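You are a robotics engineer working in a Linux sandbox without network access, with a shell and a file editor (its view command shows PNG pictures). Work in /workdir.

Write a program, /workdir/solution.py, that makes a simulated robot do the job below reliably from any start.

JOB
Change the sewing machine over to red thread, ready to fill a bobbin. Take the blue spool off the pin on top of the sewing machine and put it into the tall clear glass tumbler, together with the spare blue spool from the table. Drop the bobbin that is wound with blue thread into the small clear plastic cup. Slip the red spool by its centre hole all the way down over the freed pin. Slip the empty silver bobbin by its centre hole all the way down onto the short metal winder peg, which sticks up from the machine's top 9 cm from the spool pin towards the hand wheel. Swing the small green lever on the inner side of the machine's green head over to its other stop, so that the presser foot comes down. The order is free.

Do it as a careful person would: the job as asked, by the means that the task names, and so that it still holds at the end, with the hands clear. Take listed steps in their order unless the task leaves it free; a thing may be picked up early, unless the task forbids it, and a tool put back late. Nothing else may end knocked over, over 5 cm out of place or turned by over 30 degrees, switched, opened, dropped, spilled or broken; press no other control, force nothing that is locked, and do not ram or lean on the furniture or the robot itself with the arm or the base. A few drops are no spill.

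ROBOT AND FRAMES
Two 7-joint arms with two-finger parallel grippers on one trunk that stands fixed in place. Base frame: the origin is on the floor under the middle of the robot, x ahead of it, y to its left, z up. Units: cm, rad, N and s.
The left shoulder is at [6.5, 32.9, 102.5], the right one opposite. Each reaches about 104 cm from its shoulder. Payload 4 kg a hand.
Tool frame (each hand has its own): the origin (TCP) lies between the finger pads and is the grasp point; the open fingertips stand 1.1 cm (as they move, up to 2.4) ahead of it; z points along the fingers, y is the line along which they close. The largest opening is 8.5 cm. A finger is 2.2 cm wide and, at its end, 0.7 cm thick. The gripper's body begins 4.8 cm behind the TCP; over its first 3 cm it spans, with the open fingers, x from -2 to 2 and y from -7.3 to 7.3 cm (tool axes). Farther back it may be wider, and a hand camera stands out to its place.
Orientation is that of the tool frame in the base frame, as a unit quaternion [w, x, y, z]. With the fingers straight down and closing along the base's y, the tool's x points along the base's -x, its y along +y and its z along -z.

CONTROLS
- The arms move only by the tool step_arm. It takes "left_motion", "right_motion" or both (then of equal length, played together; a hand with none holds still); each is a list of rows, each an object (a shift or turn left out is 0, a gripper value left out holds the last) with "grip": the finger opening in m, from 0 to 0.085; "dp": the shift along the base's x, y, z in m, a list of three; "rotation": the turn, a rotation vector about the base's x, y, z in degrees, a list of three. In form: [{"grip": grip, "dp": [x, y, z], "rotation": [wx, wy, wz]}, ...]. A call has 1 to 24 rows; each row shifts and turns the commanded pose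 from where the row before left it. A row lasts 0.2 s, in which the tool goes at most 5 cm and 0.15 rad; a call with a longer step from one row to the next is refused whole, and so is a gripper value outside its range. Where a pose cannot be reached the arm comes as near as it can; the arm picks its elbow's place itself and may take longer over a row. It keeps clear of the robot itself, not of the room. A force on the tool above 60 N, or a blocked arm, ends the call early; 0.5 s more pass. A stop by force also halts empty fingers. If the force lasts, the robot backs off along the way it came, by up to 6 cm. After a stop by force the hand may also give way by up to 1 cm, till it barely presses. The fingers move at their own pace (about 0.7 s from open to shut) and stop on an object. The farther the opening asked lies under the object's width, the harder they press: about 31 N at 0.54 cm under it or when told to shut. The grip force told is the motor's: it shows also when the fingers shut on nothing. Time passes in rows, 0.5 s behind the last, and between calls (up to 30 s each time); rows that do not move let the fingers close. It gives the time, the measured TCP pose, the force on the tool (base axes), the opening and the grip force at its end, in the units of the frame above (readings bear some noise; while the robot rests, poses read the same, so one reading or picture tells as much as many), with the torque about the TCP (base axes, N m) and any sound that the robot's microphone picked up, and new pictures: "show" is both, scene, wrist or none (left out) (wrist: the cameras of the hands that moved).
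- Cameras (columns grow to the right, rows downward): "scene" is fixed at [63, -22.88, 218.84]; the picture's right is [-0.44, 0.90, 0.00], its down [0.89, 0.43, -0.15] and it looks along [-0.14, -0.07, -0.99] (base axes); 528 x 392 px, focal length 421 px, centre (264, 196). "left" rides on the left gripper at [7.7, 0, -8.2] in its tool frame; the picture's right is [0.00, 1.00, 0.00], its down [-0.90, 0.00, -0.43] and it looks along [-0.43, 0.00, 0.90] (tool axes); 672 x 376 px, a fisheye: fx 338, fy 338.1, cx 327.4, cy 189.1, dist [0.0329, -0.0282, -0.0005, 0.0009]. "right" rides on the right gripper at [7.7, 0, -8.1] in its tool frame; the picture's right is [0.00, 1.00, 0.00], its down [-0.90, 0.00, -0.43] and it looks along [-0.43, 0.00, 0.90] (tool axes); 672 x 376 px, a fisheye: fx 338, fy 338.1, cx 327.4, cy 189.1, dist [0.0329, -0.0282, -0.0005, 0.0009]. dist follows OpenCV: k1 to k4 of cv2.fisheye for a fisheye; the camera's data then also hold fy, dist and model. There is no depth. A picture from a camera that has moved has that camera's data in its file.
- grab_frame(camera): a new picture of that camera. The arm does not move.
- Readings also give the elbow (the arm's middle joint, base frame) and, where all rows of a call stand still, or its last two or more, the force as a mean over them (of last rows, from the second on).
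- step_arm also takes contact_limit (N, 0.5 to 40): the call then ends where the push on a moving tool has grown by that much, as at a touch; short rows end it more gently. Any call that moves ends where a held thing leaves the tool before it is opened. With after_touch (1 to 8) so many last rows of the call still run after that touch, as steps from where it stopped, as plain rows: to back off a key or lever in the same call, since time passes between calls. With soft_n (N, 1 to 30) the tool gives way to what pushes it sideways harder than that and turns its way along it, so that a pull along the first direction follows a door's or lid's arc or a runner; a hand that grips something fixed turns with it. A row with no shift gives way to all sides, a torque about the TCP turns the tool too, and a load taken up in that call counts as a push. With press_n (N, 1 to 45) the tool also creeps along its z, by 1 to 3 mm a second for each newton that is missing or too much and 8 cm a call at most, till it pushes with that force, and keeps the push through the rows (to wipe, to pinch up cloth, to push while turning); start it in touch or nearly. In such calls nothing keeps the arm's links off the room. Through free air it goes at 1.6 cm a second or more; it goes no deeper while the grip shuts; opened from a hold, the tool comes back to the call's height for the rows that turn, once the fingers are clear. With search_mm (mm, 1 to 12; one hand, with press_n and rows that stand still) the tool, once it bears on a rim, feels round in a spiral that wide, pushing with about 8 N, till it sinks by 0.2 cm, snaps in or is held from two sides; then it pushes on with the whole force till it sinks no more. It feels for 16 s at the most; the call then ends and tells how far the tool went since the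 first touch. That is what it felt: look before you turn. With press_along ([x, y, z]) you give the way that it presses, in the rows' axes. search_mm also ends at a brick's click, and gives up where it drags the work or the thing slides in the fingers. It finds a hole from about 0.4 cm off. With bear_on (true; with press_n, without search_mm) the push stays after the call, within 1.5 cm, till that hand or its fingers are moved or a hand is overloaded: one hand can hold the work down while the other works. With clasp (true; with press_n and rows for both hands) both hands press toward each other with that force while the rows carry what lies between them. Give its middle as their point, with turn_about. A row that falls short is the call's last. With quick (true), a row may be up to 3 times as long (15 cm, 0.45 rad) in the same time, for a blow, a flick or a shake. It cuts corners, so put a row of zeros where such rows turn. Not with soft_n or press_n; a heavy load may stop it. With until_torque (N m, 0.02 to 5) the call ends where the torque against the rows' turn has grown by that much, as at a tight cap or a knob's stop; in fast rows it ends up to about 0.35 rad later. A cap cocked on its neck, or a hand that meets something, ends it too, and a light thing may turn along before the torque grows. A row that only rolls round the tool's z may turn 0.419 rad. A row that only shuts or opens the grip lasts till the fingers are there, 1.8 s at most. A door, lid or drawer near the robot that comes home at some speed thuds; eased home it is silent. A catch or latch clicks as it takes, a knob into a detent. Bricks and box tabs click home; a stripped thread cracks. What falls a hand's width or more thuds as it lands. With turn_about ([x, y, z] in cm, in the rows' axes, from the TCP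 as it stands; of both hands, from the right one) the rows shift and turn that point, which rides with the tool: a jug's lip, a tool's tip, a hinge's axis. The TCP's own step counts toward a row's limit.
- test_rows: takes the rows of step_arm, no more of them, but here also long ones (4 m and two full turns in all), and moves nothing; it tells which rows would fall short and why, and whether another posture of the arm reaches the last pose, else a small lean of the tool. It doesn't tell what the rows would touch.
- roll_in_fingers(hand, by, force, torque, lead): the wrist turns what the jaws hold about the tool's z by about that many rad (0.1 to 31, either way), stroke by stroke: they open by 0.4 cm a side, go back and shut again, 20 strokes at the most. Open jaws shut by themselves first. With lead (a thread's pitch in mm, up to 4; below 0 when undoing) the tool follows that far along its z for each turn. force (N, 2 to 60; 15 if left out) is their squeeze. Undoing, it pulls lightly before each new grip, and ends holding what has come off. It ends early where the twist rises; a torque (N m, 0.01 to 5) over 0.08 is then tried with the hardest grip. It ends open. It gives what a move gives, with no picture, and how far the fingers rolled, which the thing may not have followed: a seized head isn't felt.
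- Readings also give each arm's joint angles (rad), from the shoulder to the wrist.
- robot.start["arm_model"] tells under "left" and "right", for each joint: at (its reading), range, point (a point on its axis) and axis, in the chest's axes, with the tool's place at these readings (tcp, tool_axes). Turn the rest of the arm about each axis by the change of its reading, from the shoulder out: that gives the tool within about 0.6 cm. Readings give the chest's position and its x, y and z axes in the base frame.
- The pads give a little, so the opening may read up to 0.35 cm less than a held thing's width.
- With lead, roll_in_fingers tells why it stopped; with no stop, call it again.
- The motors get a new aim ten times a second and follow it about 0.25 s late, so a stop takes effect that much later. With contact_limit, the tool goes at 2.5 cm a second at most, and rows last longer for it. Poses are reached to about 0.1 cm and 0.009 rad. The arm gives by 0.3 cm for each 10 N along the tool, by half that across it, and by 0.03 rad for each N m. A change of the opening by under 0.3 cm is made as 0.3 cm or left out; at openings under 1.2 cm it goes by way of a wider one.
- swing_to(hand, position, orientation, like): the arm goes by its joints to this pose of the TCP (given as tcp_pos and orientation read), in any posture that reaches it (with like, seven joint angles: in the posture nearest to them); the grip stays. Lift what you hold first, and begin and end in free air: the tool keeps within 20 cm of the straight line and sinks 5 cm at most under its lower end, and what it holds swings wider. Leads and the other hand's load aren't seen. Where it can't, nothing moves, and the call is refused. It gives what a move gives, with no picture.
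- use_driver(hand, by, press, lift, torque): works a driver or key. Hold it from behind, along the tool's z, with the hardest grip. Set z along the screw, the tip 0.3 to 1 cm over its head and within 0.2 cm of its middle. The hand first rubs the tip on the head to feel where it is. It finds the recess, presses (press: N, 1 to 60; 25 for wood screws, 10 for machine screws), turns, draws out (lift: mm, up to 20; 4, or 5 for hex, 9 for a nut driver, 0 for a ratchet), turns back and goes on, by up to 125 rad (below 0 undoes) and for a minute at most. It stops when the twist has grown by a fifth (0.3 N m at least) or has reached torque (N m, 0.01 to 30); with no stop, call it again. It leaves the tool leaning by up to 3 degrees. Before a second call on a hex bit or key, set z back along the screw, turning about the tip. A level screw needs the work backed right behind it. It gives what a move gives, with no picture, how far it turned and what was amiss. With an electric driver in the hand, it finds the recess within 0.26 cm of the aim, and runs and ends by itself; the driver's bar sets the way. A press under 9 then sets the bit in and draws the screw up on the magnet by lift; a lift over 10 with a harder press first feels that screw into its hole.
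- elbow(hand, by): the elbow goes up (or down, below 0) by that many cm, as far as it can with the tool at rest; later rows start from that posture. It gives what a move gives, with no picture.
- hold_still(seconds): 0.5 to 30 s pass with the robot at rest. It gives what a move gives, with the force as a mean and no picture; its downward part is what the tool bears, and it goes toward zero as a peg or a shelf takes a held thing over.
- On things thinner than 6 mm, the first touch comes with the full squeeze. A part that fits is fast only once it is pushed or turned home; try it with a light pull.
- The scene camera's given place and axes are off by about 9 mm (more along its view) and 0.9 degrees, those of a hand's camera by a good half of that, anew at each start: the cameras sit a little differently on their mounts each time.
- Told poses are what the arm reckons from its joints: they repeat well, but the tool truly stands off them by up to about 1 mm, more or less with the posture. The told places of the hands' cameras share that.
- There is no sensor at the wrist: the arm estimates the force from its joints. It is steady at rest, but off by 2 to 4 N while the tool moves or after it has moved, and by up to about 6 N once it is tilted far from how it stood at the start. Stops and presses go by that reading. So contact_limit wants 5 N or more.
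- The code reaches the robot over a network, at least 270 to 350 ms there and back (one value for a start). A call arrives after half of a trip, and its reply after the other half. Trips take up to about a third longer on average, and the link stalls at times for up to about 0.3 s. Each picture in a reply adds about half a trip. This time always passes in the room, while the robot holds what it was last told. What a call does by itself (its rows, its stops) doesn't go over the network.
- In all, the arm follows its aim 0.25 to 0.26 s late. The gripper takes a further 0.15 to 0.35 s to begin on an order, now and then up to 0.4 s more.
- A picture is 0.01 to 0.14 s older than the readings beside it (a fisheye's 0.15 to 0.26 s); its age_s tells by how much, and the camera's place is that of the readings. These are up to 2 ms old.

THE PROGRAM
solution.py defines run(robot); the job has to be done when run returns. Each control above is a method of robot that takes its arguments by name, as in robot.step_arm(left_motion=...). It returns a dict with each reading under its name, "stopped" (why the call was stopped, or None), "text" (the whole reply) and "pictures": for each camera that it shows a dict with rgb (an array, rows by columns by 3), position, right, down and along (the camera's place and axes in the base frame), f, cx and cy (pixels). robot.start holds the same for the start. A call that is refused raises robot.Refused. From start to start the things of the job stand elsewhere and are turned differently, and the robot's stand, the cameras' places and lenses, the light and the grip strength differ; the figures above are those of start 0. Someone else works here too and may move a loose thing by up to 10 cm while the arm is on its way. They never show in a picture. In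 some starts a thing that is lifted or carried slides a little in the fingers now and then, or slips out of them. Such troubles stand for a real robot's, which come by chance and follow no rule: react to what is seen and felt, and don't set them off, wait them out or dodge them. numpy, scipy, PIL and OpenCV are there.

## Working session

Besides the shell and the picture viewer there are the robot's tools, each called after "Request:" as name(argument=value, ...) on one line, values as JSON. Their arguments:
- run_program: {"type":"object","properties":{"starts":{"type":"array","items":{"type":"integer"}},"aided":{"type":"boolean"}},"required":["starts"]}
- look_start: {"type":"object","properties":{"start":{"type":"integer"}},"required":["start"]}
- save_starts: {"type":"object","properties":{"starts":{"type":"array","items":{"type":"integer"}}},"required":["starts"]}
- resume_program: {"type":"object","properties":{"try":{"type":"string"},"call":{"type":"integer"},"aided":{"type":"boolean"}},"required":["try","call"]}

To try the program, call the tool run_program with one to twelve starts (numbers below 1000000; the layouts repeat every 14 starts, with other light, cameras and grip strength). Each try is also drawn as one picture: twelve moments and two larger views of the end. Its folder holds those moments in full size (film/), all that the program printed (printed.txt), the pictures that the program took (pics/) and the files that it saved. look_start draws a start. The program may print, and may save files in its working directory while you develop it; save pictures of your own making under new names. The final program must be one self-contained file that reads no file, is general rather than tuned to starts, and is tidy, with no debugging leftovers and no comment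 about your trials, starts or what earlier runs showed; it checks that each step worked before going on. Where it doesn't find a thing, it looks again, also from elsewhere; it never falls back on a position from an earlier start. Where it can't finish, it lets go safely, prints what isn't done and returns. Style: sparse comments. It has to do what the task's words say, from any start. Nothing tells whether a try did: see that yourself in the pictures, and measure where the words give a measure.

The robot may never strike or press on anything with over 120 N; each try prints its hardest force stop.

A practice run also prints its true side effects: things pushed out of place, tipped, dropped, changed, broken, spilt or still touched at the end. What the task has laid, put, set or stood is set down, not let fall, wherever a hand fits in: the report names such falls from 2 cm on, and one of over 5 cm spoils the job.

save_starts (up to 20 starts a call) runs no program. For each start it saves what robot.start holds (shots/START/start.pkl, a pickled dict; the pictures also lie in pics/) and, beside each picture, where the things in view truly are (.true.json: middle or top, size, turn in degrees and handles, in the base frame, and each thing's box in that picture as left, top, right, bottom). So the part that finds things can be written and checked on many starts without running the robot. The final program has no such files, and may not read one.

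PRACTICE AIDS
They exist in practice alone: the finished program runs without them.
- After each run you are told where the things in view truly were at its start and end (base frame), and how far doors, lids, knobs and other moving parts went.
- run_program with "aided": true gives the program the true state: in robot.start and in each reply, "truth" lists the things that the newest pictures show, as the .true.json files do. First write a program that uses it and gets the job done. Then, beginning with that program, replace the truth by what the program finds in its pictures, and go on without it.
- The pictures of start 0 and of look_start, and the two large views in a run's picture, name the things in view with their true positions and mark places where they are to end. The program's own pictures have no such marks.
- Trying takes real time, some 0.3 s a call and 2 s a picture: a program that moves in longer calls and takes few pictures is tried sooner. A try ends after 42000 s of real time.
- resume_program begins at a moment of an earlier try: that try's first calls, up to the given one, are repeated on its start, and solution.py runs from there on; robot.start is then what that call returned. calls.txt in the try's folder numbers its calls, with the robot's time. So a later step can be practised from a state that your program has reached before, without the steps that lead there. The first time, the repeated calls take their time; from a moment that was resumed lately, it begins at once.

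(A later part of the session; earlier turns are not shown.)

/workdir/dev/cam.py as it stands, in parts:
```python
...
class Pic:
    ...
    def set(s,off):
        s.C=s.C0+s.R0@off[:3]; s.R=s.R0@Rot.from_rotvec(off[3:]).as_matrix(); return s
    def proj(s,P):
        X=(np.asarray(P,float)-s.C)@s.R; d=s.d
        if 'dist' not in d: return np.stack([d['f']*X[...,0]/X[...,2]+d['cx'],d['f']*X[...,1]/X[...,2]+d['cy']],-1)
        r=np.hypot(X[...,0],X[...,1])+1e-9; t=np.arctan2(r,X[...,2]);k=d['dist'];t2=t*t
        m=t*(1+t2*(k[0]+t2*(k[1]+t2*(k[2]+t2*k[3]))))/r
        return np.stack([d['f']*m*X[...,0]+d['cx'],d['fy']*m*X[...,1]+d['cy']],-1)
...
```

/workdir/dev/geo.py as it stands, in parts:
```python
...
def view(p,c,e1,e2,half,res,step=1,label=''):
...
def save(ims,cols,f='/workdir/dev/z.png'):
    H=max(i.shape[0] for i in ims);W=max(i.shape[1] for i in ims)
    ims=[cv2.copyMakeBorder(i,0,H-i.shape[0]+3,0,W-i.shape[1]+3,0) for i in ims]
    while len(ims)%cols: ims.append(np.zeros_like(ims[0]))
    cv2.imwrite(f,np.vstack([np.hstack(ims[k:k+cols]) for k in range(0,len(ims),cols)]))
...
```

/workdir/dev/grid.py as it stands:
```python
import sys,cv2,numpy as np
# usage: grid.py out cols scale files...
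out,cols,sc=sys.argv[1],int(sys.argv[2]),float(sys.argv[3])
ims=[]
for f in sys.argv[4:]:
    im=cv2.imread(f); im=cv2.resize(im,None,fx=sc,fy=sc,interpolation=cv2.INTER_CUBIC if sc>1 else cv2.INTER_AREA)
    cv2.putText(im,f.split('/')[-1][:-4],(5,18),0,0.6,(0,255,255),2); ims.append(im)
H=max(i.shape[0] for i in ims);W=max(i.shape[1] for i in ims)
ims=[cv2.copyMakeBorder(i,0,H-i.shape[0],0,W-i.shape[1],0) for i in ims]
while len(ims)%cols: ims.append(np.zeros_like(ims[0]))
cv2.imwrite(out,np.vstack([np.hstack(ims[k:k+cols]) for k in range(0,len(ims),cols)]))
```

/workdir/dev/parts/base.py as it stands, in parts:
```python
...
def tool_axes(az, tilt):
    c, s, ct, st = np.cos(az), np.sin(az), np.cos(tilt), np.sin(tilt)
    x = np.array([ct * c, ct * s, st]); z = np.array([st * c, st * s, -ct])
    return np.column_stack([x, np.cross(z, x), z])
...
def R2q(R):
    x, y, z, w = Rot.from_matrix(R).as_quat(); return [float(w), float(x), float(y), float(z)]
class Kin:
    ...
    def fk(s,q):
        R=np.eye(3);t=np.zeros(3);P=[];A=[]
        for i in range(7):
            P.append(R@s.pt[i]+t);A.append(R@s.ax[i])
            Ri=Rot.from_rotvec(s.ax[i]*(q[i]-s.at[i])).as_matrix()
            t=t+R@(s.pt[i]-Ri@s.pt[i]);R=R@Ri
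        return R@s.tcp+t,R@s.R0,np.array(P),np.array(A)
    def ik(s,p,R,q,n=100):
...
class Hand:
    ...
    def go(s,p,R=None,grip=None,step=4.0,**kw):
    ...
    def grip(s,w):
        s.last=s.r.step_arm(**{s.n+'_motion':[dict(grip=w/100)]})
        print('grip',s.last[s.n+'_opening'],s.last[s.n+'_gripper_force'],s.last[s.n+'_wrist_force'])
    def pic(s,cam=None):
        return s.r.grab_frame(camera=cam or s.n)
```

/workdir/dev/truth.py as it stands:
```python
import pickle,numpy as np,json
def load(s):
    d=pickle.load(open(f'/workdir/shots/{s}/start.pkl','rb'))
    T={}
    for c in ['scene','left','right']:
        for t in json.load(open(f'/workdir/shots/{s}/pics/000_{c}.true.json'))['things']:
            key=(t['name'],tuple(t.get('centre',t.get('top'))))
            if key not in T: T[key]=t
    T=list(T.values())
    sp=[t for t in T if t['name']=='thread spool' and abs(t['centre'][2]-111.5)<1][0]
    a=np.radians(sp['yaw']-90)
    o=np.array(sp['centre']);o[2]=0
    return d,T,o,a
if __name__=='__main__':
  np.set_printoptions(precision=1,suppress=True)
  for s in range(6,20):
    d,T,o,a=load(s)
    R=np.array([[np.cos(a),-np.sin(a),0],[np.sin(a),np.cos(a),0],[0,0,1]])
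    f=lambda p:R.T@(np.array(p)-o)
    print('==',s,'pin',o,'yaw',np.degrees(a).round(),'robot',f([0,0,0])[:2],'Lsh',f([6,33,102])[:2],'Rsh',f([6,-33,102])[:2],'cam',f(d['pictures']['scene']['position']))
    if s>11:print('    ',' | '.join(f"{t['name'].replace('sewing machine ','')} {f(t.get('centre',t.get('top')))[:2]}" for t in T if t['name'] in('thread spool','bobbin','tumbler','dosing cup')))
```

View /workdir/dev/z.png

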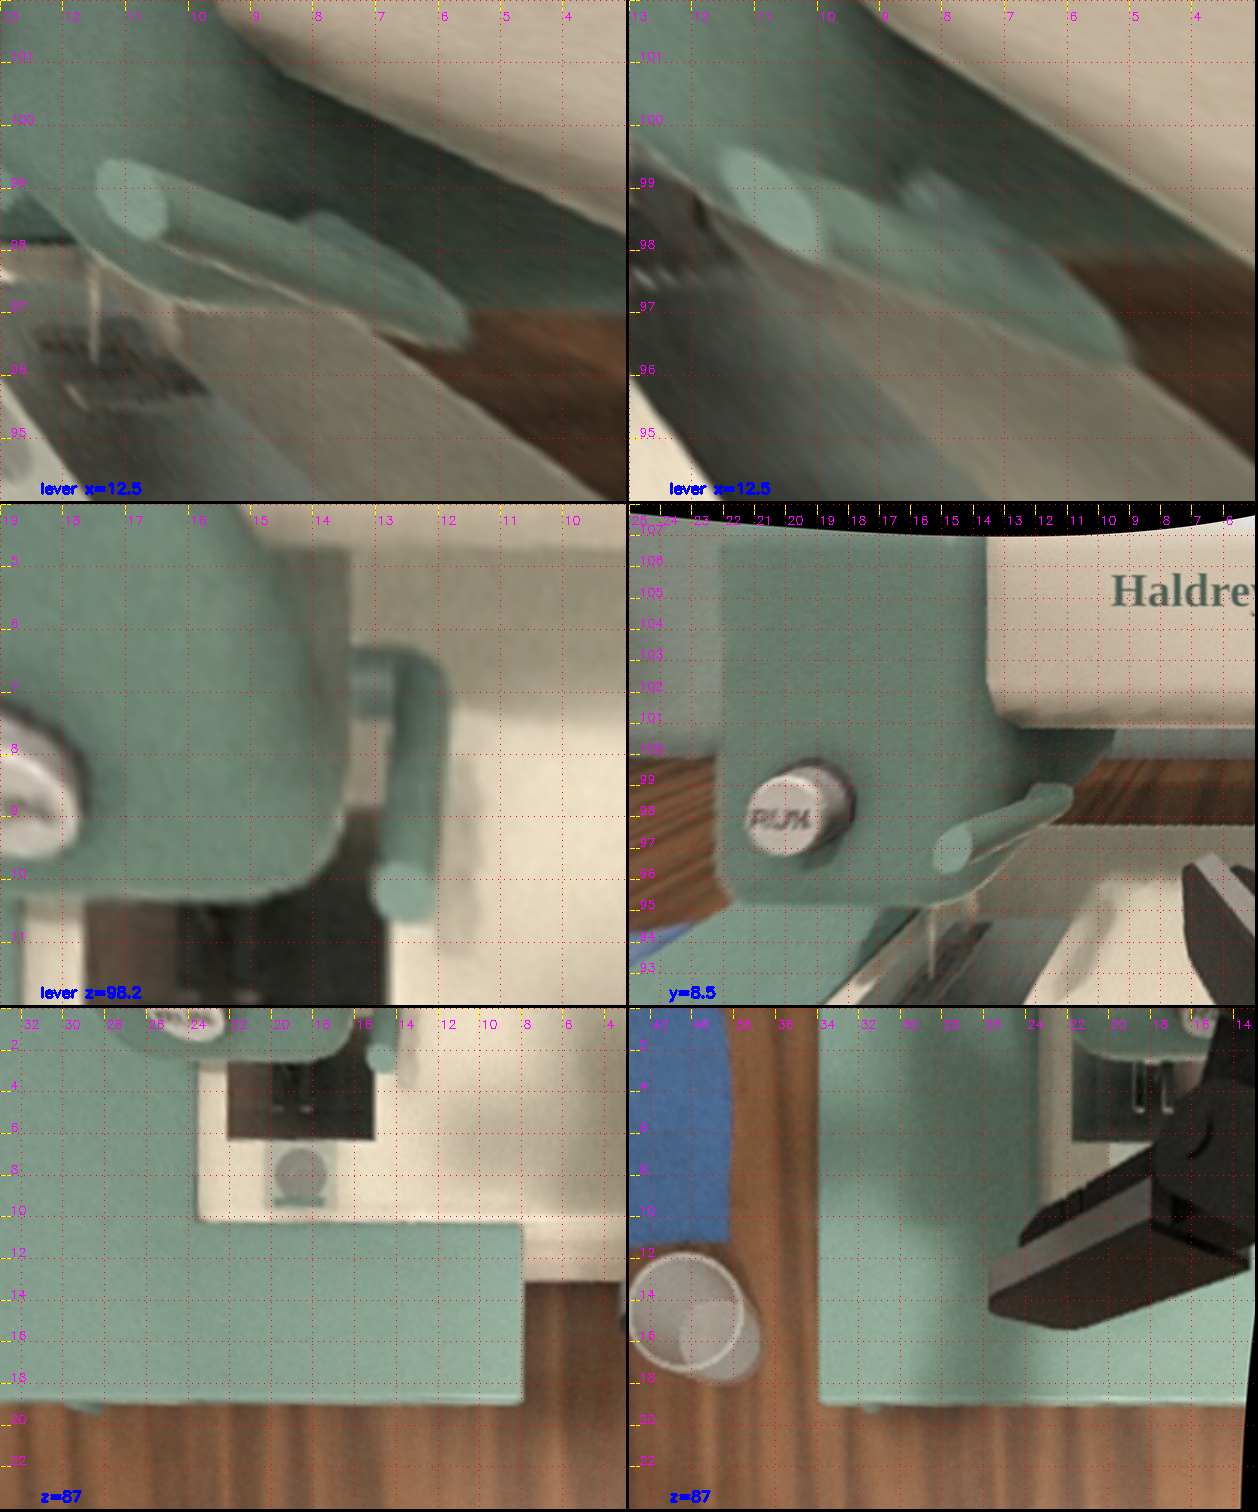

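```bash
cd /workdir/dev; cat > g3.py <<'E'
from cam import *
import truth,geo
def scene(s):
    d,T,o,a=truth.load(s)
    p=Pic(f'/workdir/shots/{s}/pics/000_scene.png')
    T=json.load(open(f'/workdir/shots/{s}/pics/000_scene.true.json'))['things']
    T=[t for t in T if t['name'] in('thread spool','bobbin','dosing cup','tumbler','thimble') and t['box'][0]>0 and t['box'][1]>0 and t['box'][2]<526 and t['box'][3]<390]
    X=np.array([t['centre'] for t in T]);uv=np.array([[(t['box'][0]+t['box'][2])/2-.5,(t['box'][1]+t['box'][3])/2-.5] for t in T])
    r=least_squares(lambda o:np.r_[(p.set(o).proj(X)-uv).ravel(),o[:3]/1.5,o[3:]/.03],np.zeros(6));p.set(r.x)
    R=Rot.from_rotvec([0,0,a]).as_matrix()
    p.C=R.T@(p.C-o)+geo.O;p.R=R.T@p.R
    return p,r
if __name__=='__main__':
  S={}
  for s in range(20):
    S[s],r=scene(s);print(s,r.x[:3],np.degrees(r.x[3:]),np.abs(r.fun).max().round(2))
  X,Y,Z=np.eye(3)
  geo.save([geo.view(S[15],[5,2,109],-X,Y,(30,14),.08,2,'109'),geo.view(S[11],[5,2,108],-X,Y,(30,14),.08,2,'108'),geo.view(S[4],[5,8,97],-X,-Z,(30,18),.08,2,'y=8'),geo.view(S[4],[5,10,97],-X,-Z,(30,18),.08,2,'y=10'),
  geo.view(S[7],[8,2,87],-X,Y,(30,20),.08,2,'87'),geo.view(S[14],[25,8,80],-X,Y,(60,40),.16,5,'80'),geo.view(S[8],[10,-28,115],-X,-Z,(50,35),.16,5,'wall'),geo.view(S[7],[5,-10,128],-X,Y,(50,25),.16,5,'shelf z128')],2)
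E
python3 g3.py
```

```text
0 [-0.14  1.4   0.62] [0.7  0.85 0.04] 1.07
1 [0.11 0.93 0.67] [-0.47 -0.17 -0.3 ] 1.02
2 [0.51 0.45 0.07] [0.15 0.31 0.13] 0.93
3 [0.74 0.13 0.68] [ 0.67  0.35 -0.28] 0.84
4 [-0.44  0.15  1.53] [ 0.42  0.42 -0.  ] 1.25Traceback (most recent call last):
  File "/workdir/dev/g3.py", line 16, in <module>
    S[s],r=scene(s);print(s,r.x[:3],np.degrees(r.x[3:]),np.abs(r.fun).max().round(2))
           ~~~~~^^^
  File "/workdir/dev/g3.py", line 7, in scene
    T=[t for t in T if t['name'] in('thread spool','bobbin','dosing cup','tumbler','thimble') and t['box'][0]>0 and t['box'][1]>0 and t['box'][2]<526 and t['box'][3]<390]
                                                                                                  ~^^^^^^^
KeyError: 'box'
```

View /workdir/dev/z.png

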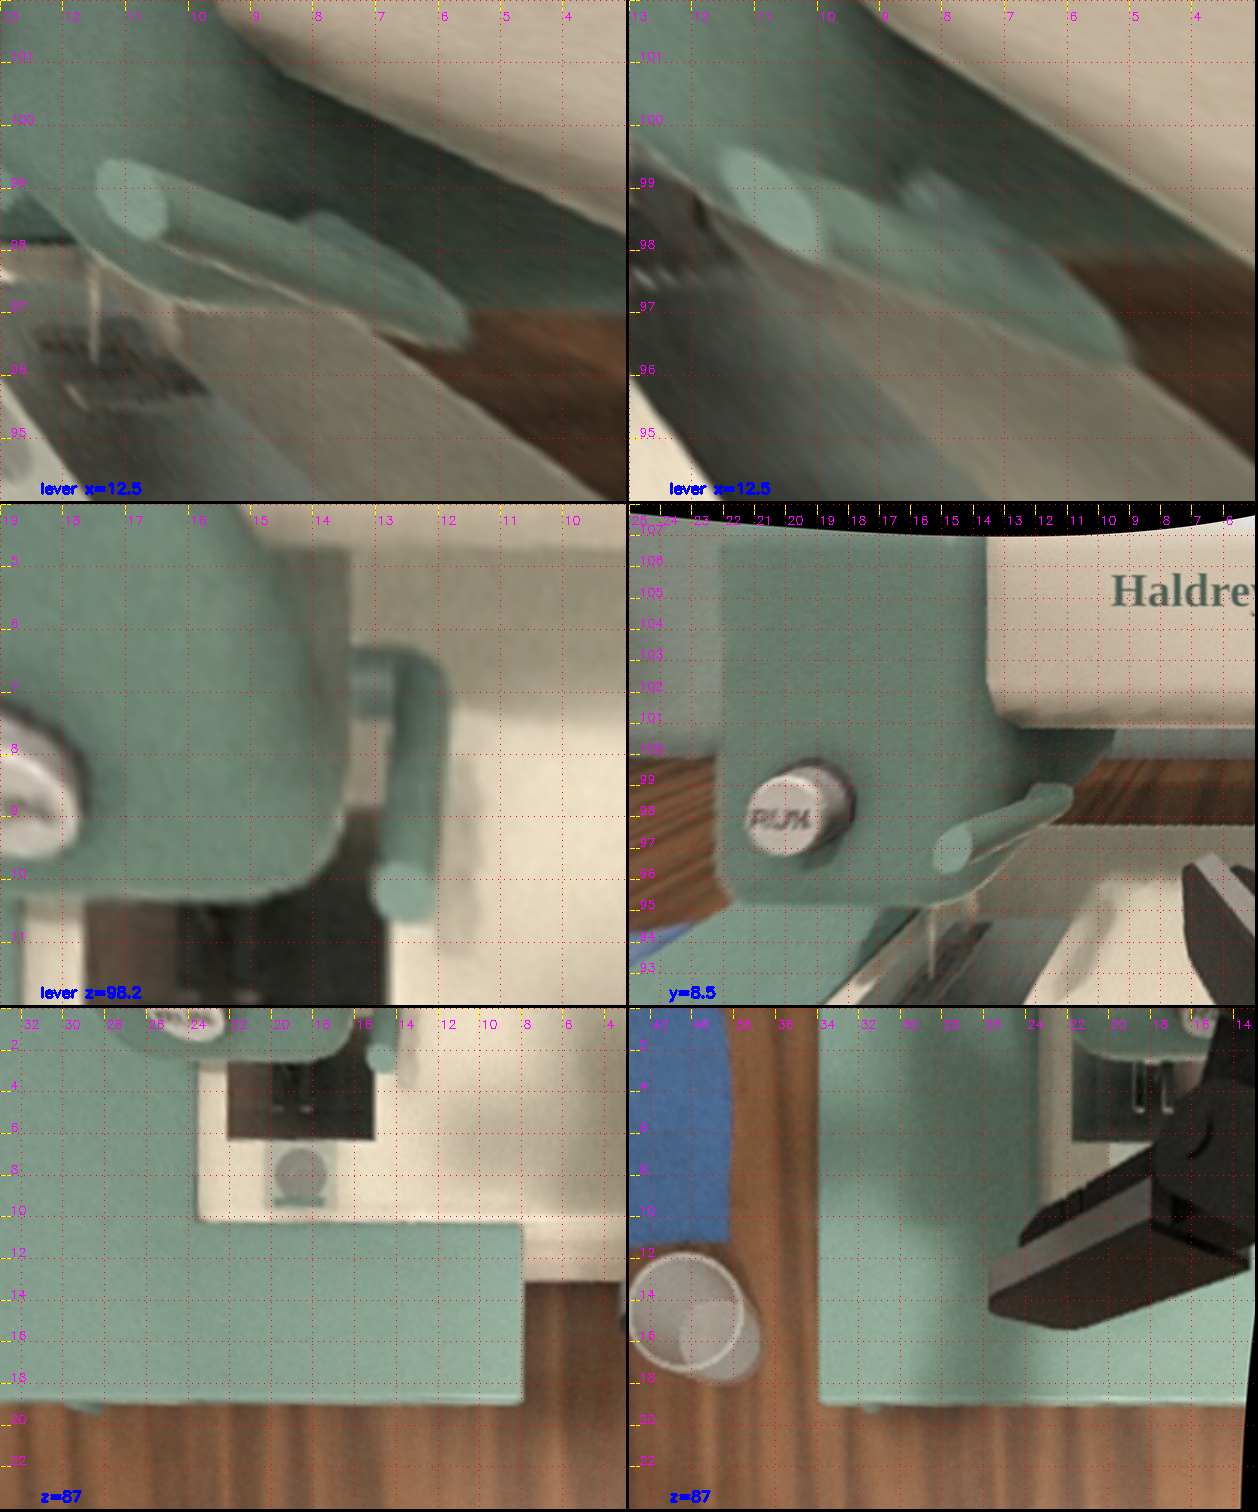

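```bash
cd /workdir/dev; sed -i "s/'thimble') and t\['box'\]\[0\]/'thimble') and 'box' in t and t['box'][0]/; s/;print(s,r.x.*//" g3.py; python3 g3.py && echo ok
```

```text
ok
```

View /workdir/dev/z.png

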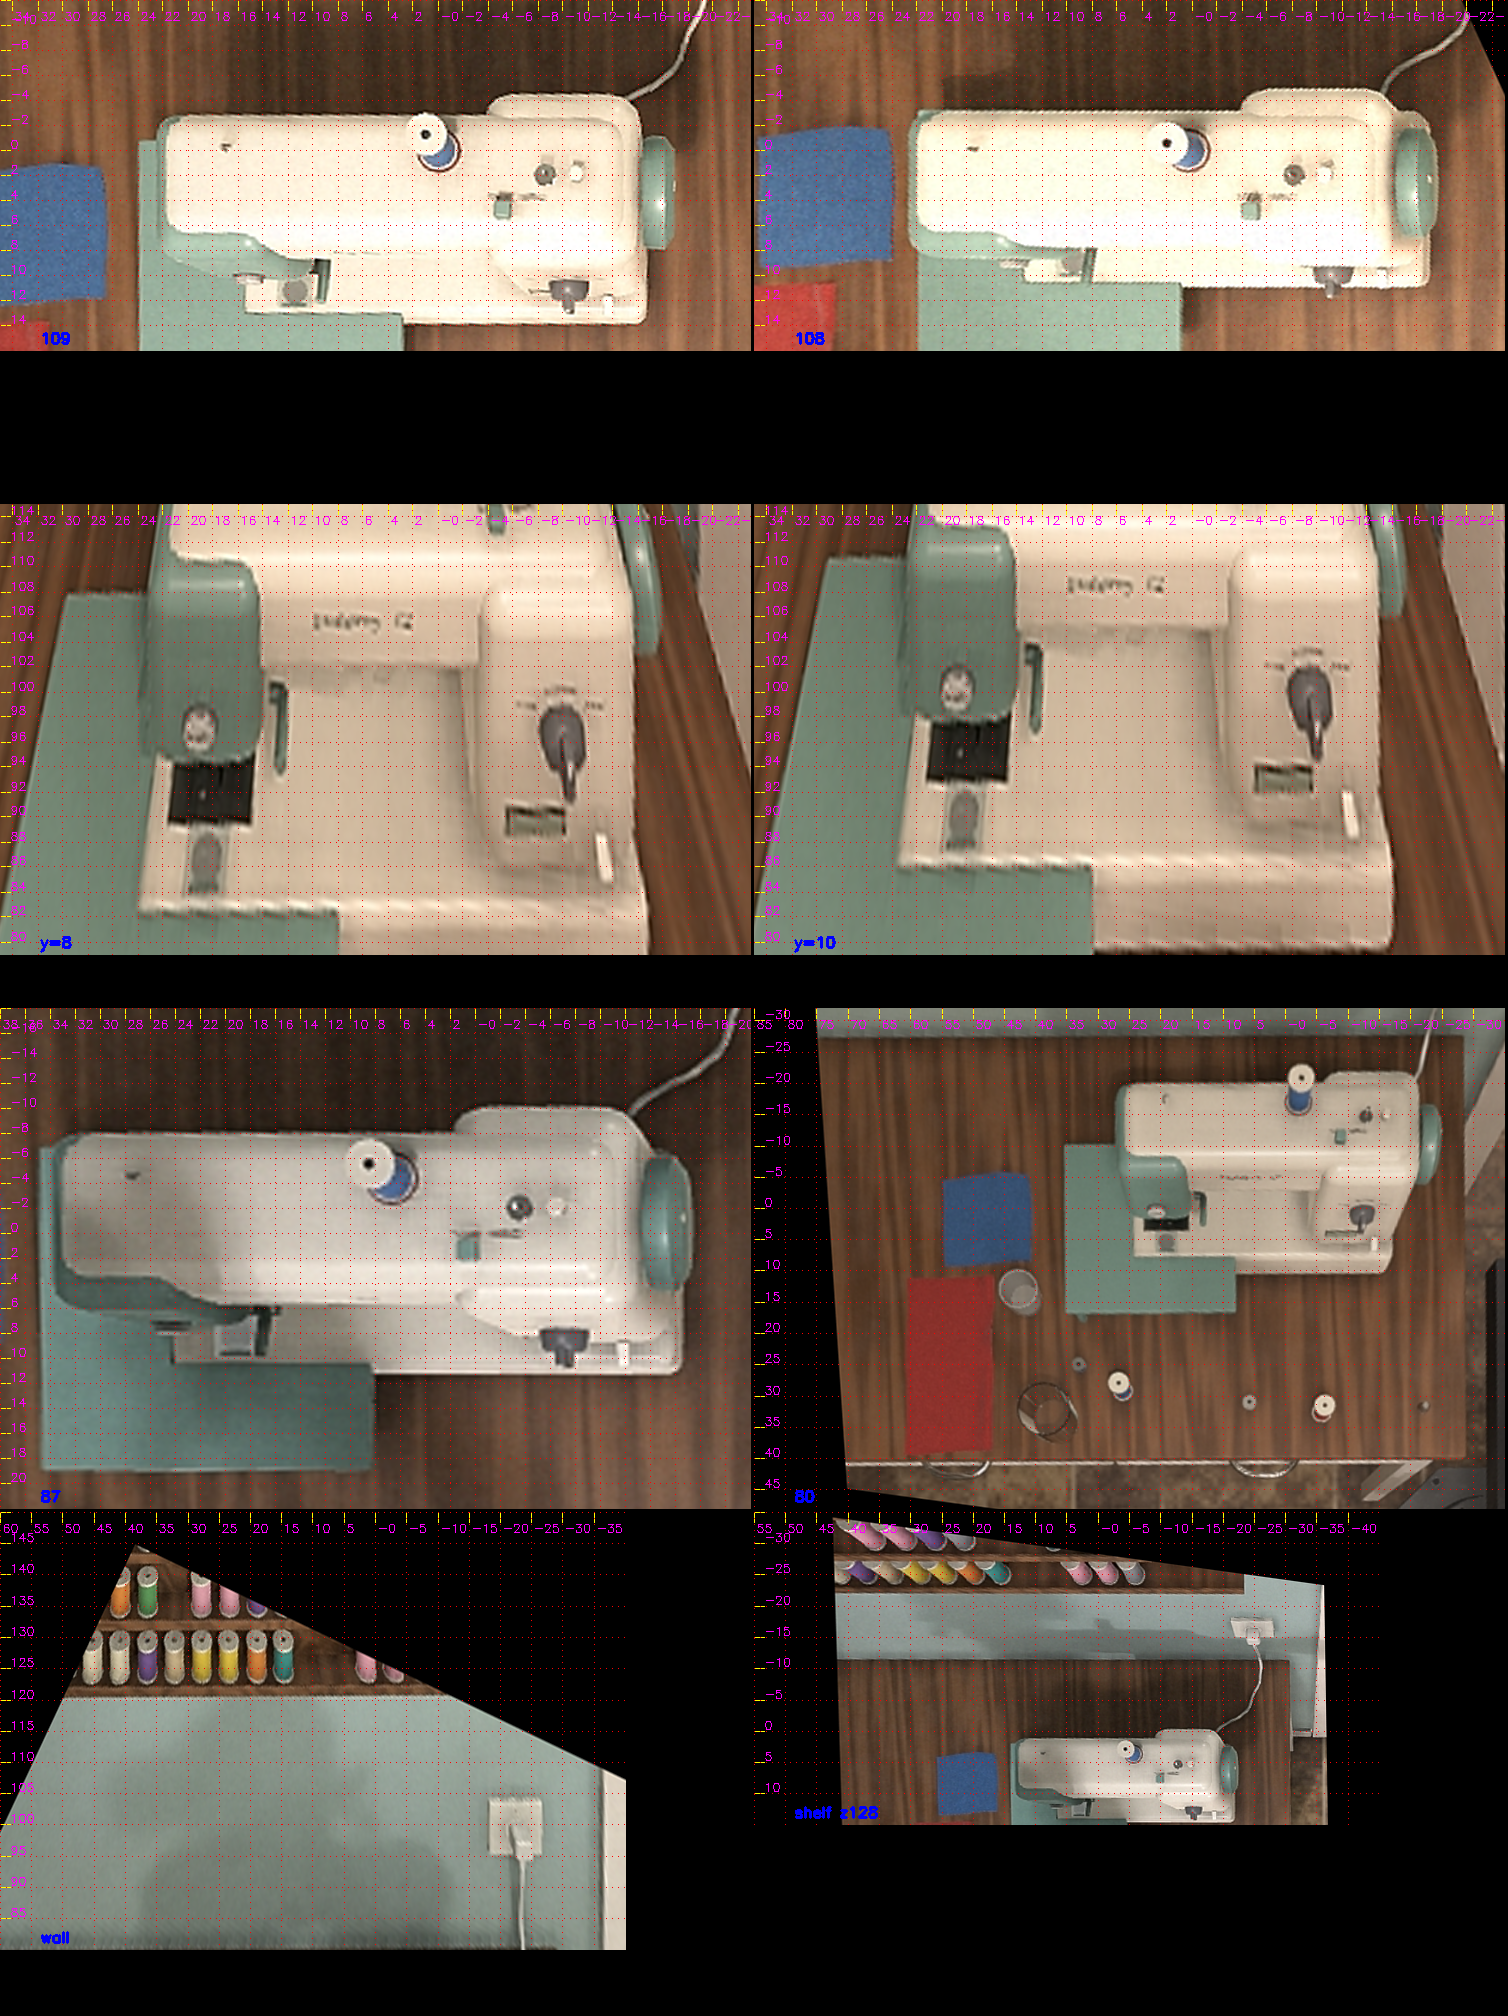

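```bash
cd /workdir/dev; cat > k1.py <<'E'
exec(open('parts/base.py').read())
import re
d=pickle.load(open('../shots/4/start.pkl','rb'))
K=Kin(d['arm_model']['right'],np.array(d['chest position']))
print(K.pt,K.ax)
z=K.fk(np.zeros(7));print(z)
Q=[np.array(d['right_joint angles'])]
for l in open('../runs/004_start4/printed.txt'):
    m=re.search(r' q \[(.*?)\]',l)
    if m:Q.append(np.array(m.group(1).split(),float))
for a,b in zip(Q,Q[1:]):
    p0,R0=K.fk(a)[:2];p1,R1=K.fk(b)[:2];w=Rot.from_matrix(R1@R0.T).as_rotvec();q=a
    for t in np.linspace(0,1,21)[1:]:
        q=K.ik(p0+t*(p1-p0),Rot.from_rotvec(w*t).as_matrix()@R0,q)
        if q is None:break
    if q is None: print('fail',b);continue
    print(b,q,'elb real',K.fk(b)[2][3],'model',K.fk(q)[2][3],'from',K.fk(a)[2][3])
E
python3 k1.py
```

```text
[[  6.   -33.    89.62]
 [  5.47 -32.94 102.46]
 [  4.62 -34.68 123.42]
 [  5.   -36.27 144.4 ]
 [ 12.72 -55.64 144.05]
 [ 16.35 -65.59 143.85]
 [ 16.36 -65.56 127.11]] [[ 0.    0.    1.  ]
 [ 0.99 -0.12  0.  ]
 [ 0.01  0.09 -1.  ]
 [ 0.94  0.34  0.04]
 [-0.34  0.94  0.02]
 [ 0.94  0.34  0.  ]
 [ 0.   -0.    1.  ]]
(array([  5.99, -32.86, 206.92]), array([[-1.,  0., -0.],
       [-0., -1.,  0.],
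       [-0.,  0.,  1.]]), array([[  6.  , -33.  ,  89.62],
       [  6.  , -33.53, 102.46],
       [  6.  , -34.17, 123.5 ],
       [  5.99, -33.53, 144.53],
       [  5.98, -32.89, 165.38],
       [  5.99, -32.88, 175.97],
       [  5.99, -32.86, 192.71]]), array([[ 0.,  0.,  1.],
       [-0.,  1.,  0.],
       [ 0., -0., -1.],
       [-0.,  1., -0.],
       [ 0., -0., -1.],
       [-0.,  1., -0.],
       [ 0., -0., -1.]]))
[-1.37 -0.11 -0.76  1.43 -0.07  1.79 -1.15] [-1.38 -0.11 -0.77  1.43 -0.07  1.79 -1.15] elb real [  4.29 -28.18 144.23] model [  4.32 -28.14 144.23] from [  5.   -36.27 144.4 ]
[-0.89  0.06 -1.06  1.72  0.15  0.89 -0.22] [-0.92  0.07 -1.1   1.72  0.16  0.89 -0.23] elb real [  6.56 -35.07 144.49] model [  6.6  -35.28 144.48] from [  4.29 -28.18 144.23]
[-0.41  0.55 -0.78  1.35  0.66  0.83 -0.49] [-0.42  0.56 -0.81  1.35  0.69  0.84 -0.51] elb real [ 25.53 -42.27 138.57] model [ 25.67 -42.7  138.38] from [  6.56 -35.07 144.49]
[ 0.19  0.4  -0.11  2.01  1.74  0.23 -1.92] [ 0.18  0.4  -0.12  2.01  1.74  0.23 -1.92] elb real [ 22.12 -30.45 141.24] model [ 22.16 -30.57 141.24] from [ 25.53 -42.27 138.57]
[ 0.04  0.46 -0.42  2.35  2.51  0.81 -2.73] [ 0.01  0.47 -0.46  2.35  2.5   0.82 -2.71] elb real [ 24.45 -32.85 140.28] model [ 24.71 -33.42 140.15] from [ 22.12 -30.45 141.24]
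fail [-0.02  0.74 -0.64  2.53  2.56  1.42 -2.78]
fail [-0.39  1.14 -1.35  2.53  2.42  1.75 -2.2 ]
[-0.38  1.08 -1.31  2.53  2.43  1.72 -2.24] [-0.39  1.12 -1.35  2.53  2.43  1.76 -2.2 ] elb real [ 39.82 -47.6  122.84] model [ 40.46 -48.24 121.23] from [ 40.73 -48.4  120.6 ]
[-0.39  1.09 -1.36  2.53  2.43  1.77 -2.17] [-0.38  1.04 -1.31  2.53  2.43  1.73 -2.22] elb real [ 39.84 -48.04 122.48] model [ 39.1  -47.35 124.14] from [ 39.82 -47.6  122.84]
[-0.43  1.12 -1.5   2.53  2.34  1.82 -2.12] [-0.43  1.05 -1.43  2.53  2.34  1.75 -2.18] elb real [ 39.7  -49.7  121.37] model [ 38.46 -48.97 123.98] from [ 39.84 -48.04 122.48]
[-0.48  1.06 -1.46  2.44  2.35  1.66 -2.06] [-0.48  1.12 -1.51  2.44  2.35  1.71 -2.01] elb real [ 37.77 -50.79 123.59] model [ 38.71 -51.38 121.54] from [ 39.7  -49.7  121.37]
[-0.5   1.07 -1.37  2.14  2.32  1.4  -1.91] [-0.51  1.12 -1.42  2.14  2.33  1.45 -1.86] elb real [ 37.62 -51.47 123.21] model [ 38.37 -52.25 121.27] from [ 37.77 -50.79 123.59]
[-0.6   1.11 -1.2   1.45  1.98  0.85 -1.33] [-0.62  1.18 -1.32  1.45  2.03  0.94 -1.28] elb real [ 36.35 -54.91 121.71] model [ 36.85 -56.35 119.04] from [ 37.62 -51.47 123.21]
[-0.19  0.71 -1.07  2.23  1.8   1.74 -2.55] [-0.25  0.82 -1.22  2.23  1.84  1.89 -2.52] elb real [ 32.35 -38.95 134.74] model [ 35.05 -41.44 131.72] from [ 36.35 -54.91 121.71]
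[ 0.08  0.89 -0.52  2.22  1.89  1.83 -2.93] [-0.07  0.99 -0.75  2.21  1.96  2.03 -2.85] elb real [ 38.44 -31.02 129.2 ] model [ 40.8  -36.24 125.9 ] from [ 32.35 -38.95 134.74]
[-0.09 -0.02 -0.82  2.05  1.23  1.43 -2.01] [-0.14 -0.02 -0.86  2.05  1.23  1.43 -2.01] elb real [  4.63 -33.62 144.52] model [  4.58 -33.58 144.52] from [ 38.44 -31.02 129.2 ]
fail [-0.83 -0.33 -1.18  2.53  1.53  0.98 -2.41]
[-0.5  -0.27 -0.45  2.26  1.13  0.81 -1.72] [-0.66 -0.29 -0.55  2.26  1.09  0.75 -1.68] elb real [ -4.38 -28.01 142.93] model [ -4.22 -25.91 142.66] from [ -4.27 -23.16 142.07]
[-0.29 -0.2  -0.11  2.04  0.74  0.89 -1.23] [-0.42 -0.2  -0.21  2.04  0.71  0.87 -1.19] elb real [ -2.24 -31.1  143.68] model [ -2.03 -29.98 143.65] from [ -4.38 -28.01 142.93]
[-0.14 -0.26  0.07  1.86  0.47  0.86 -0.67] [-0.13 -0.26  0.07  1.86  0.47  0.86 -0.67] elb real [ -4.75 -32.02 143.13] model [ -4.76 -32.09 143.13] from [ -2.24 -31.1  143.68]
[-0.14 -0.13  0.22  1.77  0.36  0.78 -0.5 ] [-0.14 -0.13  0.22  1.77  0.36  0.78 -0.5 ] elb real [  0.65 -32.8  144.2 ] model [  0.65 -32.79 144.2 ] from [ -4.75 -32.02 143.13]
[-0.18 -0.1   0.19  1.96  0.47  0.57 -0.63] [-0.17 -0.1   0.2   1.96  0.47  0.57 -0.63] elb real [  1.88 -32.8  144.33] model [  1.87 -32.84 144.33] from [  0.65 -32.8  144.2 ]
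[-0.16 -0.12  0.2   1.88  0.42  0.67 -0.56] [-0.16 -0.12  0.2   1.88  0.42  0.67 -0.56] elb real [  1.06 -32.75 144.24] model [  1.06 -32.74 144.25] from [  1.88 -32.8  144.33]
[-0.15 -0.13  0.21  1.76  0.37  0.79 -0.5 ] [-0.15 -0.13  0.21  1.76  0.37  0.79 -0.5 ] elb real [  0.65 -32.74 144.19] model [  0.64 -32.75 144.19] from [  1.06 -32.75 144.24]
[-0.14 -0.13  0.21  1.7   0.35  0.85 -0.47] [-0.14 -0.13  0.21  1.7   0.35  0.85 -0.47] elb real [  0.65 -32.8  144.19] model [  0.65 -32.8  144.19] from [  0.65 -32.74 144.19]
[-0.52 -0.35 -0.21  2.09  0.66  0.49 -0.86] [-0.32 -0.34 -0.09  2.09  0.8   0.55 -1.  ] elb real [ -6.91 -26.24 141.93] model [ -7.64 -28.99 142.06] from [  0.65 -32.8  144.19]
[-1.53 -0.81 -0.9   2.52  0.59 -0.35 -1.15] [-1.58 -0.86 -0.87  2.52  0.78 -0.41 -1.34] elb real [  3.96  -2.24 131.1 ] model [  5.66  -0.7  129.43] from [ -6.91 -26.24 141.93]
```

```bash
cd /workdir; cat > dev/parts/ex1.py <<'E'
def run(robot):
    D=np.radians
    L=Hand(robot,'left');h=Hand(robot,'right')
    K=Kin(robot.start['arm_model']['left'],np.array(robot.start['chest position']));print(K.fk(np.zeros(7)))
    L.go([35,15,120],tool_axes(D(-90),D(20)))
    L.go([35,-13,118],tool_axes(D(-90),D(90)));L.pic()
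    h.go([35,-33,111],tool_axes(D(-90),0));L.pic()
    h.grip(3);L.pic()
    h.go([35,-33,111],tool_axes(D(90-179),0),grip=0);L.pic()
    h.go([35,-33,111],tool_axes(D(0),0),grip=3);L.pic()
    h.go([35,-30,111],tool_axes(D(90),0),grip=3);L.pic()
    h.go([35,-26,117],tool_axes(D(90),D(-20)),grip=3);L.pic()
    h.go([35,-33,111],tool_axes(D(0),D(30)),grip=3)
    for d in [0,0,.03,.03,.03,-.03,-.03,-.03,.1,-.1,.05,-.05,0]:
        p=h.p;h.last=robot.step_arm(right_motion=[dict(dp=[d/100,0,0])]);print(d,h.p-p,h.last['t'],h.last['right_wrist_force'])
    for k in range(4):
      for d in [[2,0,0],[0,0,-2],[-2,0,0],[0,0,2]]:
        h.last=robot.step_arm(right_motion=[dict(dp=[x/100 for x in d])]);print(d,h.p,h.last['right_orientation'])
    K=Kin(robot.start['arm_model']['right'],np.array(robot.start['chest position']))
    for dq in [[-.5,0,-.5,0,.5,0,0],[.3,-.2,.5,-.2,-.5,.2,1.5],[.03,0,0,0,0,0,0],[-.5,0,0,0,0,0,-2.5]]:
        q=h.q+dq;p,R=K.fk(q)[:2];t=h.last['t']
        try:
            h.last=robot.swing_to(hand='right',position=list(map(float,p)),orientation=R2q(R),like=list(map(float,q)))
            print('swing',q,h.q-q,h.p-p,h.last['t']-t,h.last['stopped']);print(h.last['text'][:200])
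        except robot.Refused as e: print('refused',e)
    print(h.last.keys())
E
cat dev/parts/base.py dev/parts/ex1.py > solution.py
```

```text
(no output)
```

Request:
run_program(starts=[6])

```text
start 6: the program ran to its end; ended at 69 s after 49 calls; force stops 0; side effects: none; picture: runs/005_start6/film.png
truly, at the start (base frame, cm): thread spool middle [87.0, 27.0, 111.5], turned 180.0 degrees; tumbler middle [53.0, 40.7, 84.6], turned 85.0 degrees; thread spool middle [62.7, 58.5, 82.5], turned 3.0 degrees; bobbin middle [66.8, 65.1, 80.6], turned 83.0 degrees; dosing cup middle [73.1, 67.9, 82.6], turned -119.0 degrees; thread spool middle [58.6, 26.8, 82.5], turned -163.0 degrees; spool pin top [87.0, 27.0, 109.1], turned -90.0 degrees; bobbin middle [59.1, 33.7, 80.6], turned -144.0 degrees; bobbin winder top [85.0, 18.5, 109.4], turned -90.0 degrees; presser foot lever middle [79.1, 39.7, 97.7], turned to 50.0 degrees (shut 0.0, open 50.0); sewing machine speed dial middle [76.9, 17.5, 99.0], turned to 55.0 degrees (shut 0.0, open 110.0); sewing machine run button middle [78.1, 46.0, 98.5], slid to -0.0 (shut 0.0, open 0.3)
truly, at the end (base frame, cm): thread spool middle [87.0, 27.0, 111.5], turned 180.0 degrees; tumbler middle [53.0, 40.7, 84.6], turned 85.0 degrees; thread spool middle [62.7, 58.5, 82.5], turned 3.0 degrees; bobbin middle [66.8, 65.1, 80.6], turned 83.0 degrees; dosing cup middle [73.1, 67.9, 82.6], turned -119.0 degrees; thread spool middle [58.6, 26.8, 82.5], turned -163.0 degrees; spool pin top [87.0, 27.0, 109.1], turned -90.0 degrees; bobbin middle [59.1, 33.7, 80.6], turned -144.0 degrees; bobbin winder top [85.0, 18.5, 109.4], turned -90.0 degrees; presser foot lever middle [79.1, 39.7, 97.7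], turned to 50.0 degrees (shut 0.0, open 50.0); sewing machine speed dial middle [76.9, 17.5, 99.0], turned to 55.0 degrees (shut 0.0, open 110.0); thimble middle [55.0, 5.0, 81.0], turned 180.0 degrees
truly, parts that move: presser foot lever turns from 0 (shut) to 50 (open) degrees: 50 at the start, 50 to 50 on the way, 50 at the end; sewing machine speed dial turns from 0 (shut) to 110 (open) degrees: 55 at the start, 55 to 55 on the way, 55 at the end; sewing machine run button slides from 0 (shut) to 3 (open) mm: -0 at the start, -0 to -0 on the way, -0 at the end
7.3 [0.7, -0.1, -1.3]
-0.05 [0. 0. 0.] 38.4 [0.7, 0.0, -1.3]
0 [0. 0. 0.] 39.4 [0.7, 0.0, -1.3]
[2, 0, 0] [ 37.11 -32.92 111.02] [-0.002, 0.966, 0.0, 0.258]
[0, 0, -2] [ 37.05 -32.87 109.01] [-0.002, 0.966, 0.0, 0.26]
[-2, 0, 0] [ 35.11 -32.87 109.01] [-0.002, 0.965, 0.0, 0.26]
[0, 0, 2] [ 35.09 -32.98 111.05] [-0.002, 0.966, 0.0, 0.26]
[2, 0, 0] [ 37.16 -32.93 111.  ] [-0.002, 0.966, 0.0, 0.259]
[0, 0, -2] [ 37.1  -32.94 109.  ] [-0.002, 0.966, 0.0, 0.26]
[-2, 0, 0] [ 35.12 -32.94 109.03] [-0.002, 0.965, 0.001, 0.261]
[0, 0, 2] [ 35.05 -32.97 111.  ] [-0.002, 0.966, 0.001, 0.26]
[2, 0, 0] [ 37.12 -32.95 111.07] [-0.001, 0.966, 0.0, 0.259]
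[0, 0, -2] [ 37.13 -32.96 108.96] [-0.002, 0.966, 0.0, 0.26]
[-2, 0, 0] [ 35.08 -32.94 109.05] [-0.002, 0.965, 0.0, 0.26]
[0, 0, 2] [ 35.07 -32.97 110.96] [-0.002, 0.966, 0.0, 0.26]
[2, 0, 0] [ 37.09 -32.94 111.03] [-0.002, 0.966, -0.001, 0.259]
[0, 0, -2] [ 37.1  -32.96 108.93] [-0.002, 0.966, 0.0, 0.26]
[-2, 0, 0] [ 35.11 -32.84 108.96] [-0.002, 0.965, 0.0, 0.261]
[0, 0, 2] [ 35.03 -32.99 111.04] [-0.002, 0.966, 0.0, 0.26]
swing [-1.44 -0.52 -0.91  2.09 -0.02  1.11  0.67] [ 0.05  0.03  0.01  0.    0.04  0.   -0.06] [-0.03  0.03 -0.01] 2.6000000000000014 None
t: 59.2
left_tcp_pos: [36.31, 25.82, 115.7]
left_orientation: [-0.054, -0.315, 0.946, -0.055]
left_wrist_force: [1.4, -0.2, -0.1]
left_torque: [0.16, 0.12, -0.09]
left_opening: 8.53
left_gripper_force
refused it found no way there; nothing moved
swing [-1.36 -0.49 -0.9   2.09  0.03  1.11  0.61] [ 0.04  0.02  0.01  0.    0.03  0.   -0.04] [ 0.01 -0.04  0.04] 1.5999999999999943 None
t: 60.8
left_tcp_pos: [36.31, 25.82, 115.7]
left_orientation: [-0.054, -0.315, 0.946, -0.055]
left_wrist_force: [1.3, -0.1, 0.6]
left_torque: [0.14, 0.1, -0.1]
left_opening: 8.53
left_gripper_force: 0
swing [-1.81 -0.47 -0.89  2.09  0.06  1.11 -1.94] [ 0.  0. -0. -0.  0.  0. -0.] [-0.02  0.03 -0.03] 8.299999999999997 None
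t: 69.1
left_tcp_pos: [36.31, 25.81, 115.7]
left_orientation: [-0.054, -0.315, 0.946, -0.055]
left_wrist_force: [1.6, 0.1, 0.9]
left_torque: [0.14, 0.16, -0.07]
left_opening: 8.53
left_gripper_force: 
dict_keys(['stopped', 'text', 't', 'left_tcp_pos', 'left_orientation', 'left_wrist_force', 'left_torque', 'left_opening', 'left_gripper_force', 'left_joint angles', 'left_elbow', 'right_tcp_pos', 'right_orientation', 'right_wrist_force', 'right_torque', 'right_opening', 'right_gripper_force', 'right_joint angles', 'right_elbow', 'chest position', 'chest axes', 'pictures'])
```

```bash
cd /workdir; head -c 3800 runs/005_start6/printed.txt; L=($(ls runs/005_start6/pics/*left.png)); python3 dev/grid.py dev/z.png 2 1.1 ${L[@]:1:8}
```

```text
(array([  6.01,  32.88, 206.95]), array([[-1.,  0., -0.],
       [-0., -1.,  0.],
       [-0.,  0.,  1.]]), array([[  6.01,  33.01,  89.65],
       [  6.01,  33.55, 102.49],
       [  6.01,  34.19, 123.52],
       [  6.01,  33.55, 144.57],
       [  6.01,  32.91, 165.41],
       [  6.01,  32.9 , 176.  ],
       [  6.01,  32.88, 192.75]]), array([[ 0.,  0., -1.],
       [-0.,  1.,  0.],
       [-0., -0.,  1.],
       [-0.,  1., -0.],
       [-0.,  0.,  1.],
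       [-0.,  1.,  0.],
       [-0.,  0.,  1.]]))
go [ 35  15 120] err [ 1.35 10.86 -4.19] q [-2.03 -0.62 -1.14  1.46 -0.66  2.05 -3.06] elb [16.19, 10.2, 136.4] F [0.0, 1.2, 0.2] op 8.53 
go [ 35 -13 118] err [ 1.3  38.82 -2.3 ] q [-2.03 -0.62 -1.14  1.47 -0.66  2.05 -3.06] elb [16.1, 10.2, 136.4] F [-0.1, 1.4, -0.6] op 8.53 
go [ 35 -33 111] err [-0.05  0.02  0.02] q [-1.33 -0.1  -1.19  1.68 -0.09  1.5  -1.41] elb [3.99, -28.62, 144.3] F [0.9, -0.5, -1.4] op 8.53 
grip 3.04 0.1 [0.7, -0.5, -1.3]
go [ 35 -33 111] err [ 0.03 -0.01  0.04] q [-1.33 -0.09 -1.18  1.68 -0.09  1.5  -1.4 ] elb [4.01, -28.81, 144.31] F [-0.2, -1.3, -0.5] op 0.0 
go [ 35 -33 111] err [ 0.06 -0.03  0.05] q [-1.04 -0.06 -0.95  1.68 -0.05  1.5   0.09] elb [3.92, -30.9, 144.51] F [0.8, 0.2, -1.7] op 3.0 
go [ 35 -30 111] err [-0.06  0.03  0.02] q [-0.92 -0.05 -0.94  1.68 -0.04  1.5   1.56] elb [3.71, -31.29, 144.49] F [1.3, -0.3, -0.8] op 3.0 
go [ 35 -26 117] err [-0.08 -0.08  0.02] q [-0.45  0.18 -1.19  1.44  0.44  1.86  0.89] elb [11.91, -36.92, 143.99] F [1.5, -0.4, 0.3] op 3.0 
go [ 35 -33 111] err [0.07 0.06 0.04] q [-0.95 -0.52 -0.41  2.08 -0.52  1.12  0.67] elb [-6.8, -16.09, 138.81] F [0.7, -0.1, -1.1] op 3.0 
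0 [ 0.01  0.03 -0.01] 26.4 [0.9, -0.1, -1.1]
0 [0. 0. 0.] 27.4 [0.8, -0.1, -1.1]
0.03 [ 0.09 -0.05  0.  ] 28.5 [0.7, 0.0, -1.4]
0.03 [-0.01  0.    0.  ] 29.6 [0.7, 0.0, -1.3]
0.03 [0. 0. 0.] 30.8 [0.8, 0.0, -1.3]
-0.03 [0. 0. 0.] 31.8 [0.7, 0.0, -1.3]
-0.03 [0. 0. 0.] 32.9 [0.6, 0.0, -1.3]
-0.03 [0. 0. 0.] 34.0 [0.7, -0.1, -1.3]
0.1 [0. 0. 0.] 35.1 [0.7, 0.0, -1.3]
-0.1 [0. 0. 0.] 36.2 [0.7, 0.0, -1.3]
0.05 [0. 0. 0.] 37.3 [0.7, -0.1, -1.3]
-0.05 [0. 0. 0.] 38.4 [0.7, 0.0, -1.3]
0 [0. 0. 0.] 39.4 [0.7, 0.0, -1.3]
[2, 0, 0] [ 37.11 -32.92 111.02] [-0.002, 0.966, 0.0, 0.258]
[0, 0, -2] [ 37.05 -32.87 109.01] [-0.002, 0.966, 0.0, 0.26]
[-2, 0, 0] [ 35.11 -32.87 109.01] [-0.002, 0.965, 0.0, 0.26]
[0, 0, 2] [ 35.09 -32.98 111.05] [-0.002, 0.966, 0.0, 0.26]
[2, 0, 0] [ 37.16 -32.93 111.  ] [-0.002, 0.966, 0.0, 0.259]
[0, 0, -2] [ 37.1  -32.94 109.  ] [-0.002, 0.966, 0.0, 0.26]
[-2, 0, 0] [ 35.12 -32.94 109.03] [-0.002, 0.965, 0.001, 0.261]
[0, 0, 2] [ 35.05 -32.97 111.  ] [-0.002, 0.966, 0.001, 0.26]
[2, 0, 0] [ 37.12 -32.95 111.07] [-0.001, 0.966, 0.0, 0.259]
[0, 0, -2] [ 37.13 -32.96 108.96] [-0.002, 0.966, 0.0, 0.26]
[-2, 0, 0] [ 35.08 -32.94 109.05] [-0.002, 0.965, 0.0, 0.26]
[0, 0, 2] [ 35.07 -32.97 110.96] [-0.002, 0.966, 0.0, 0.26]
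[2, 0, 0] [ 37.09 -32.94 111.03] [-0.002, 0.966, -0.001, 0.259]
[0, 0, -2] [ 37.1  -32.96 108.93] [-0.002, 0.966, 0.0, 0.26]
[-2, 0, 0] [ 35.11 -32.84 108.96] [-0.002, 0.965, 0.0, 0.261]
[0, 0, 2] [ 35.03 -32.99 111.04] [-0.002, 0.966, 0.0, 0.26]
swing [-1.44 -0.52 -0.91  2.09 -0.02  1.11  0.67] [ 0.05  0.03  0.01  0.    0.04  0.   -0.06] [-0.03  0.03 -0.01] 2.6000000000000014 None
t: 59.2
left_tcp_pos: [36.31, 25.82, 115.7]
left_orientation: [-0.054, -0.315, 0.946, -0.055]
left_wrist_force: [1.4, -0.2, -0.1]
left_torque: [0.16, 0.12, -0.09]
left_opening: 8.53
left_gripper_force
refused it found no way there; nothing moved
swing [-1.36 -0.49 -0.9   2.09  0.03  1.11  0.61] [ 0.04  0.02  0.01  0.    0.03  0.   -0.04] [ 0.01 -0.04  0.04] 1.5999999999999943 None
t: 60.8
left_tcp_pos: [36.31, 25.82, 115.7]
left_orientation: [-0.054, -0.315, 0.946, -0.055]
left_wrist_for
```

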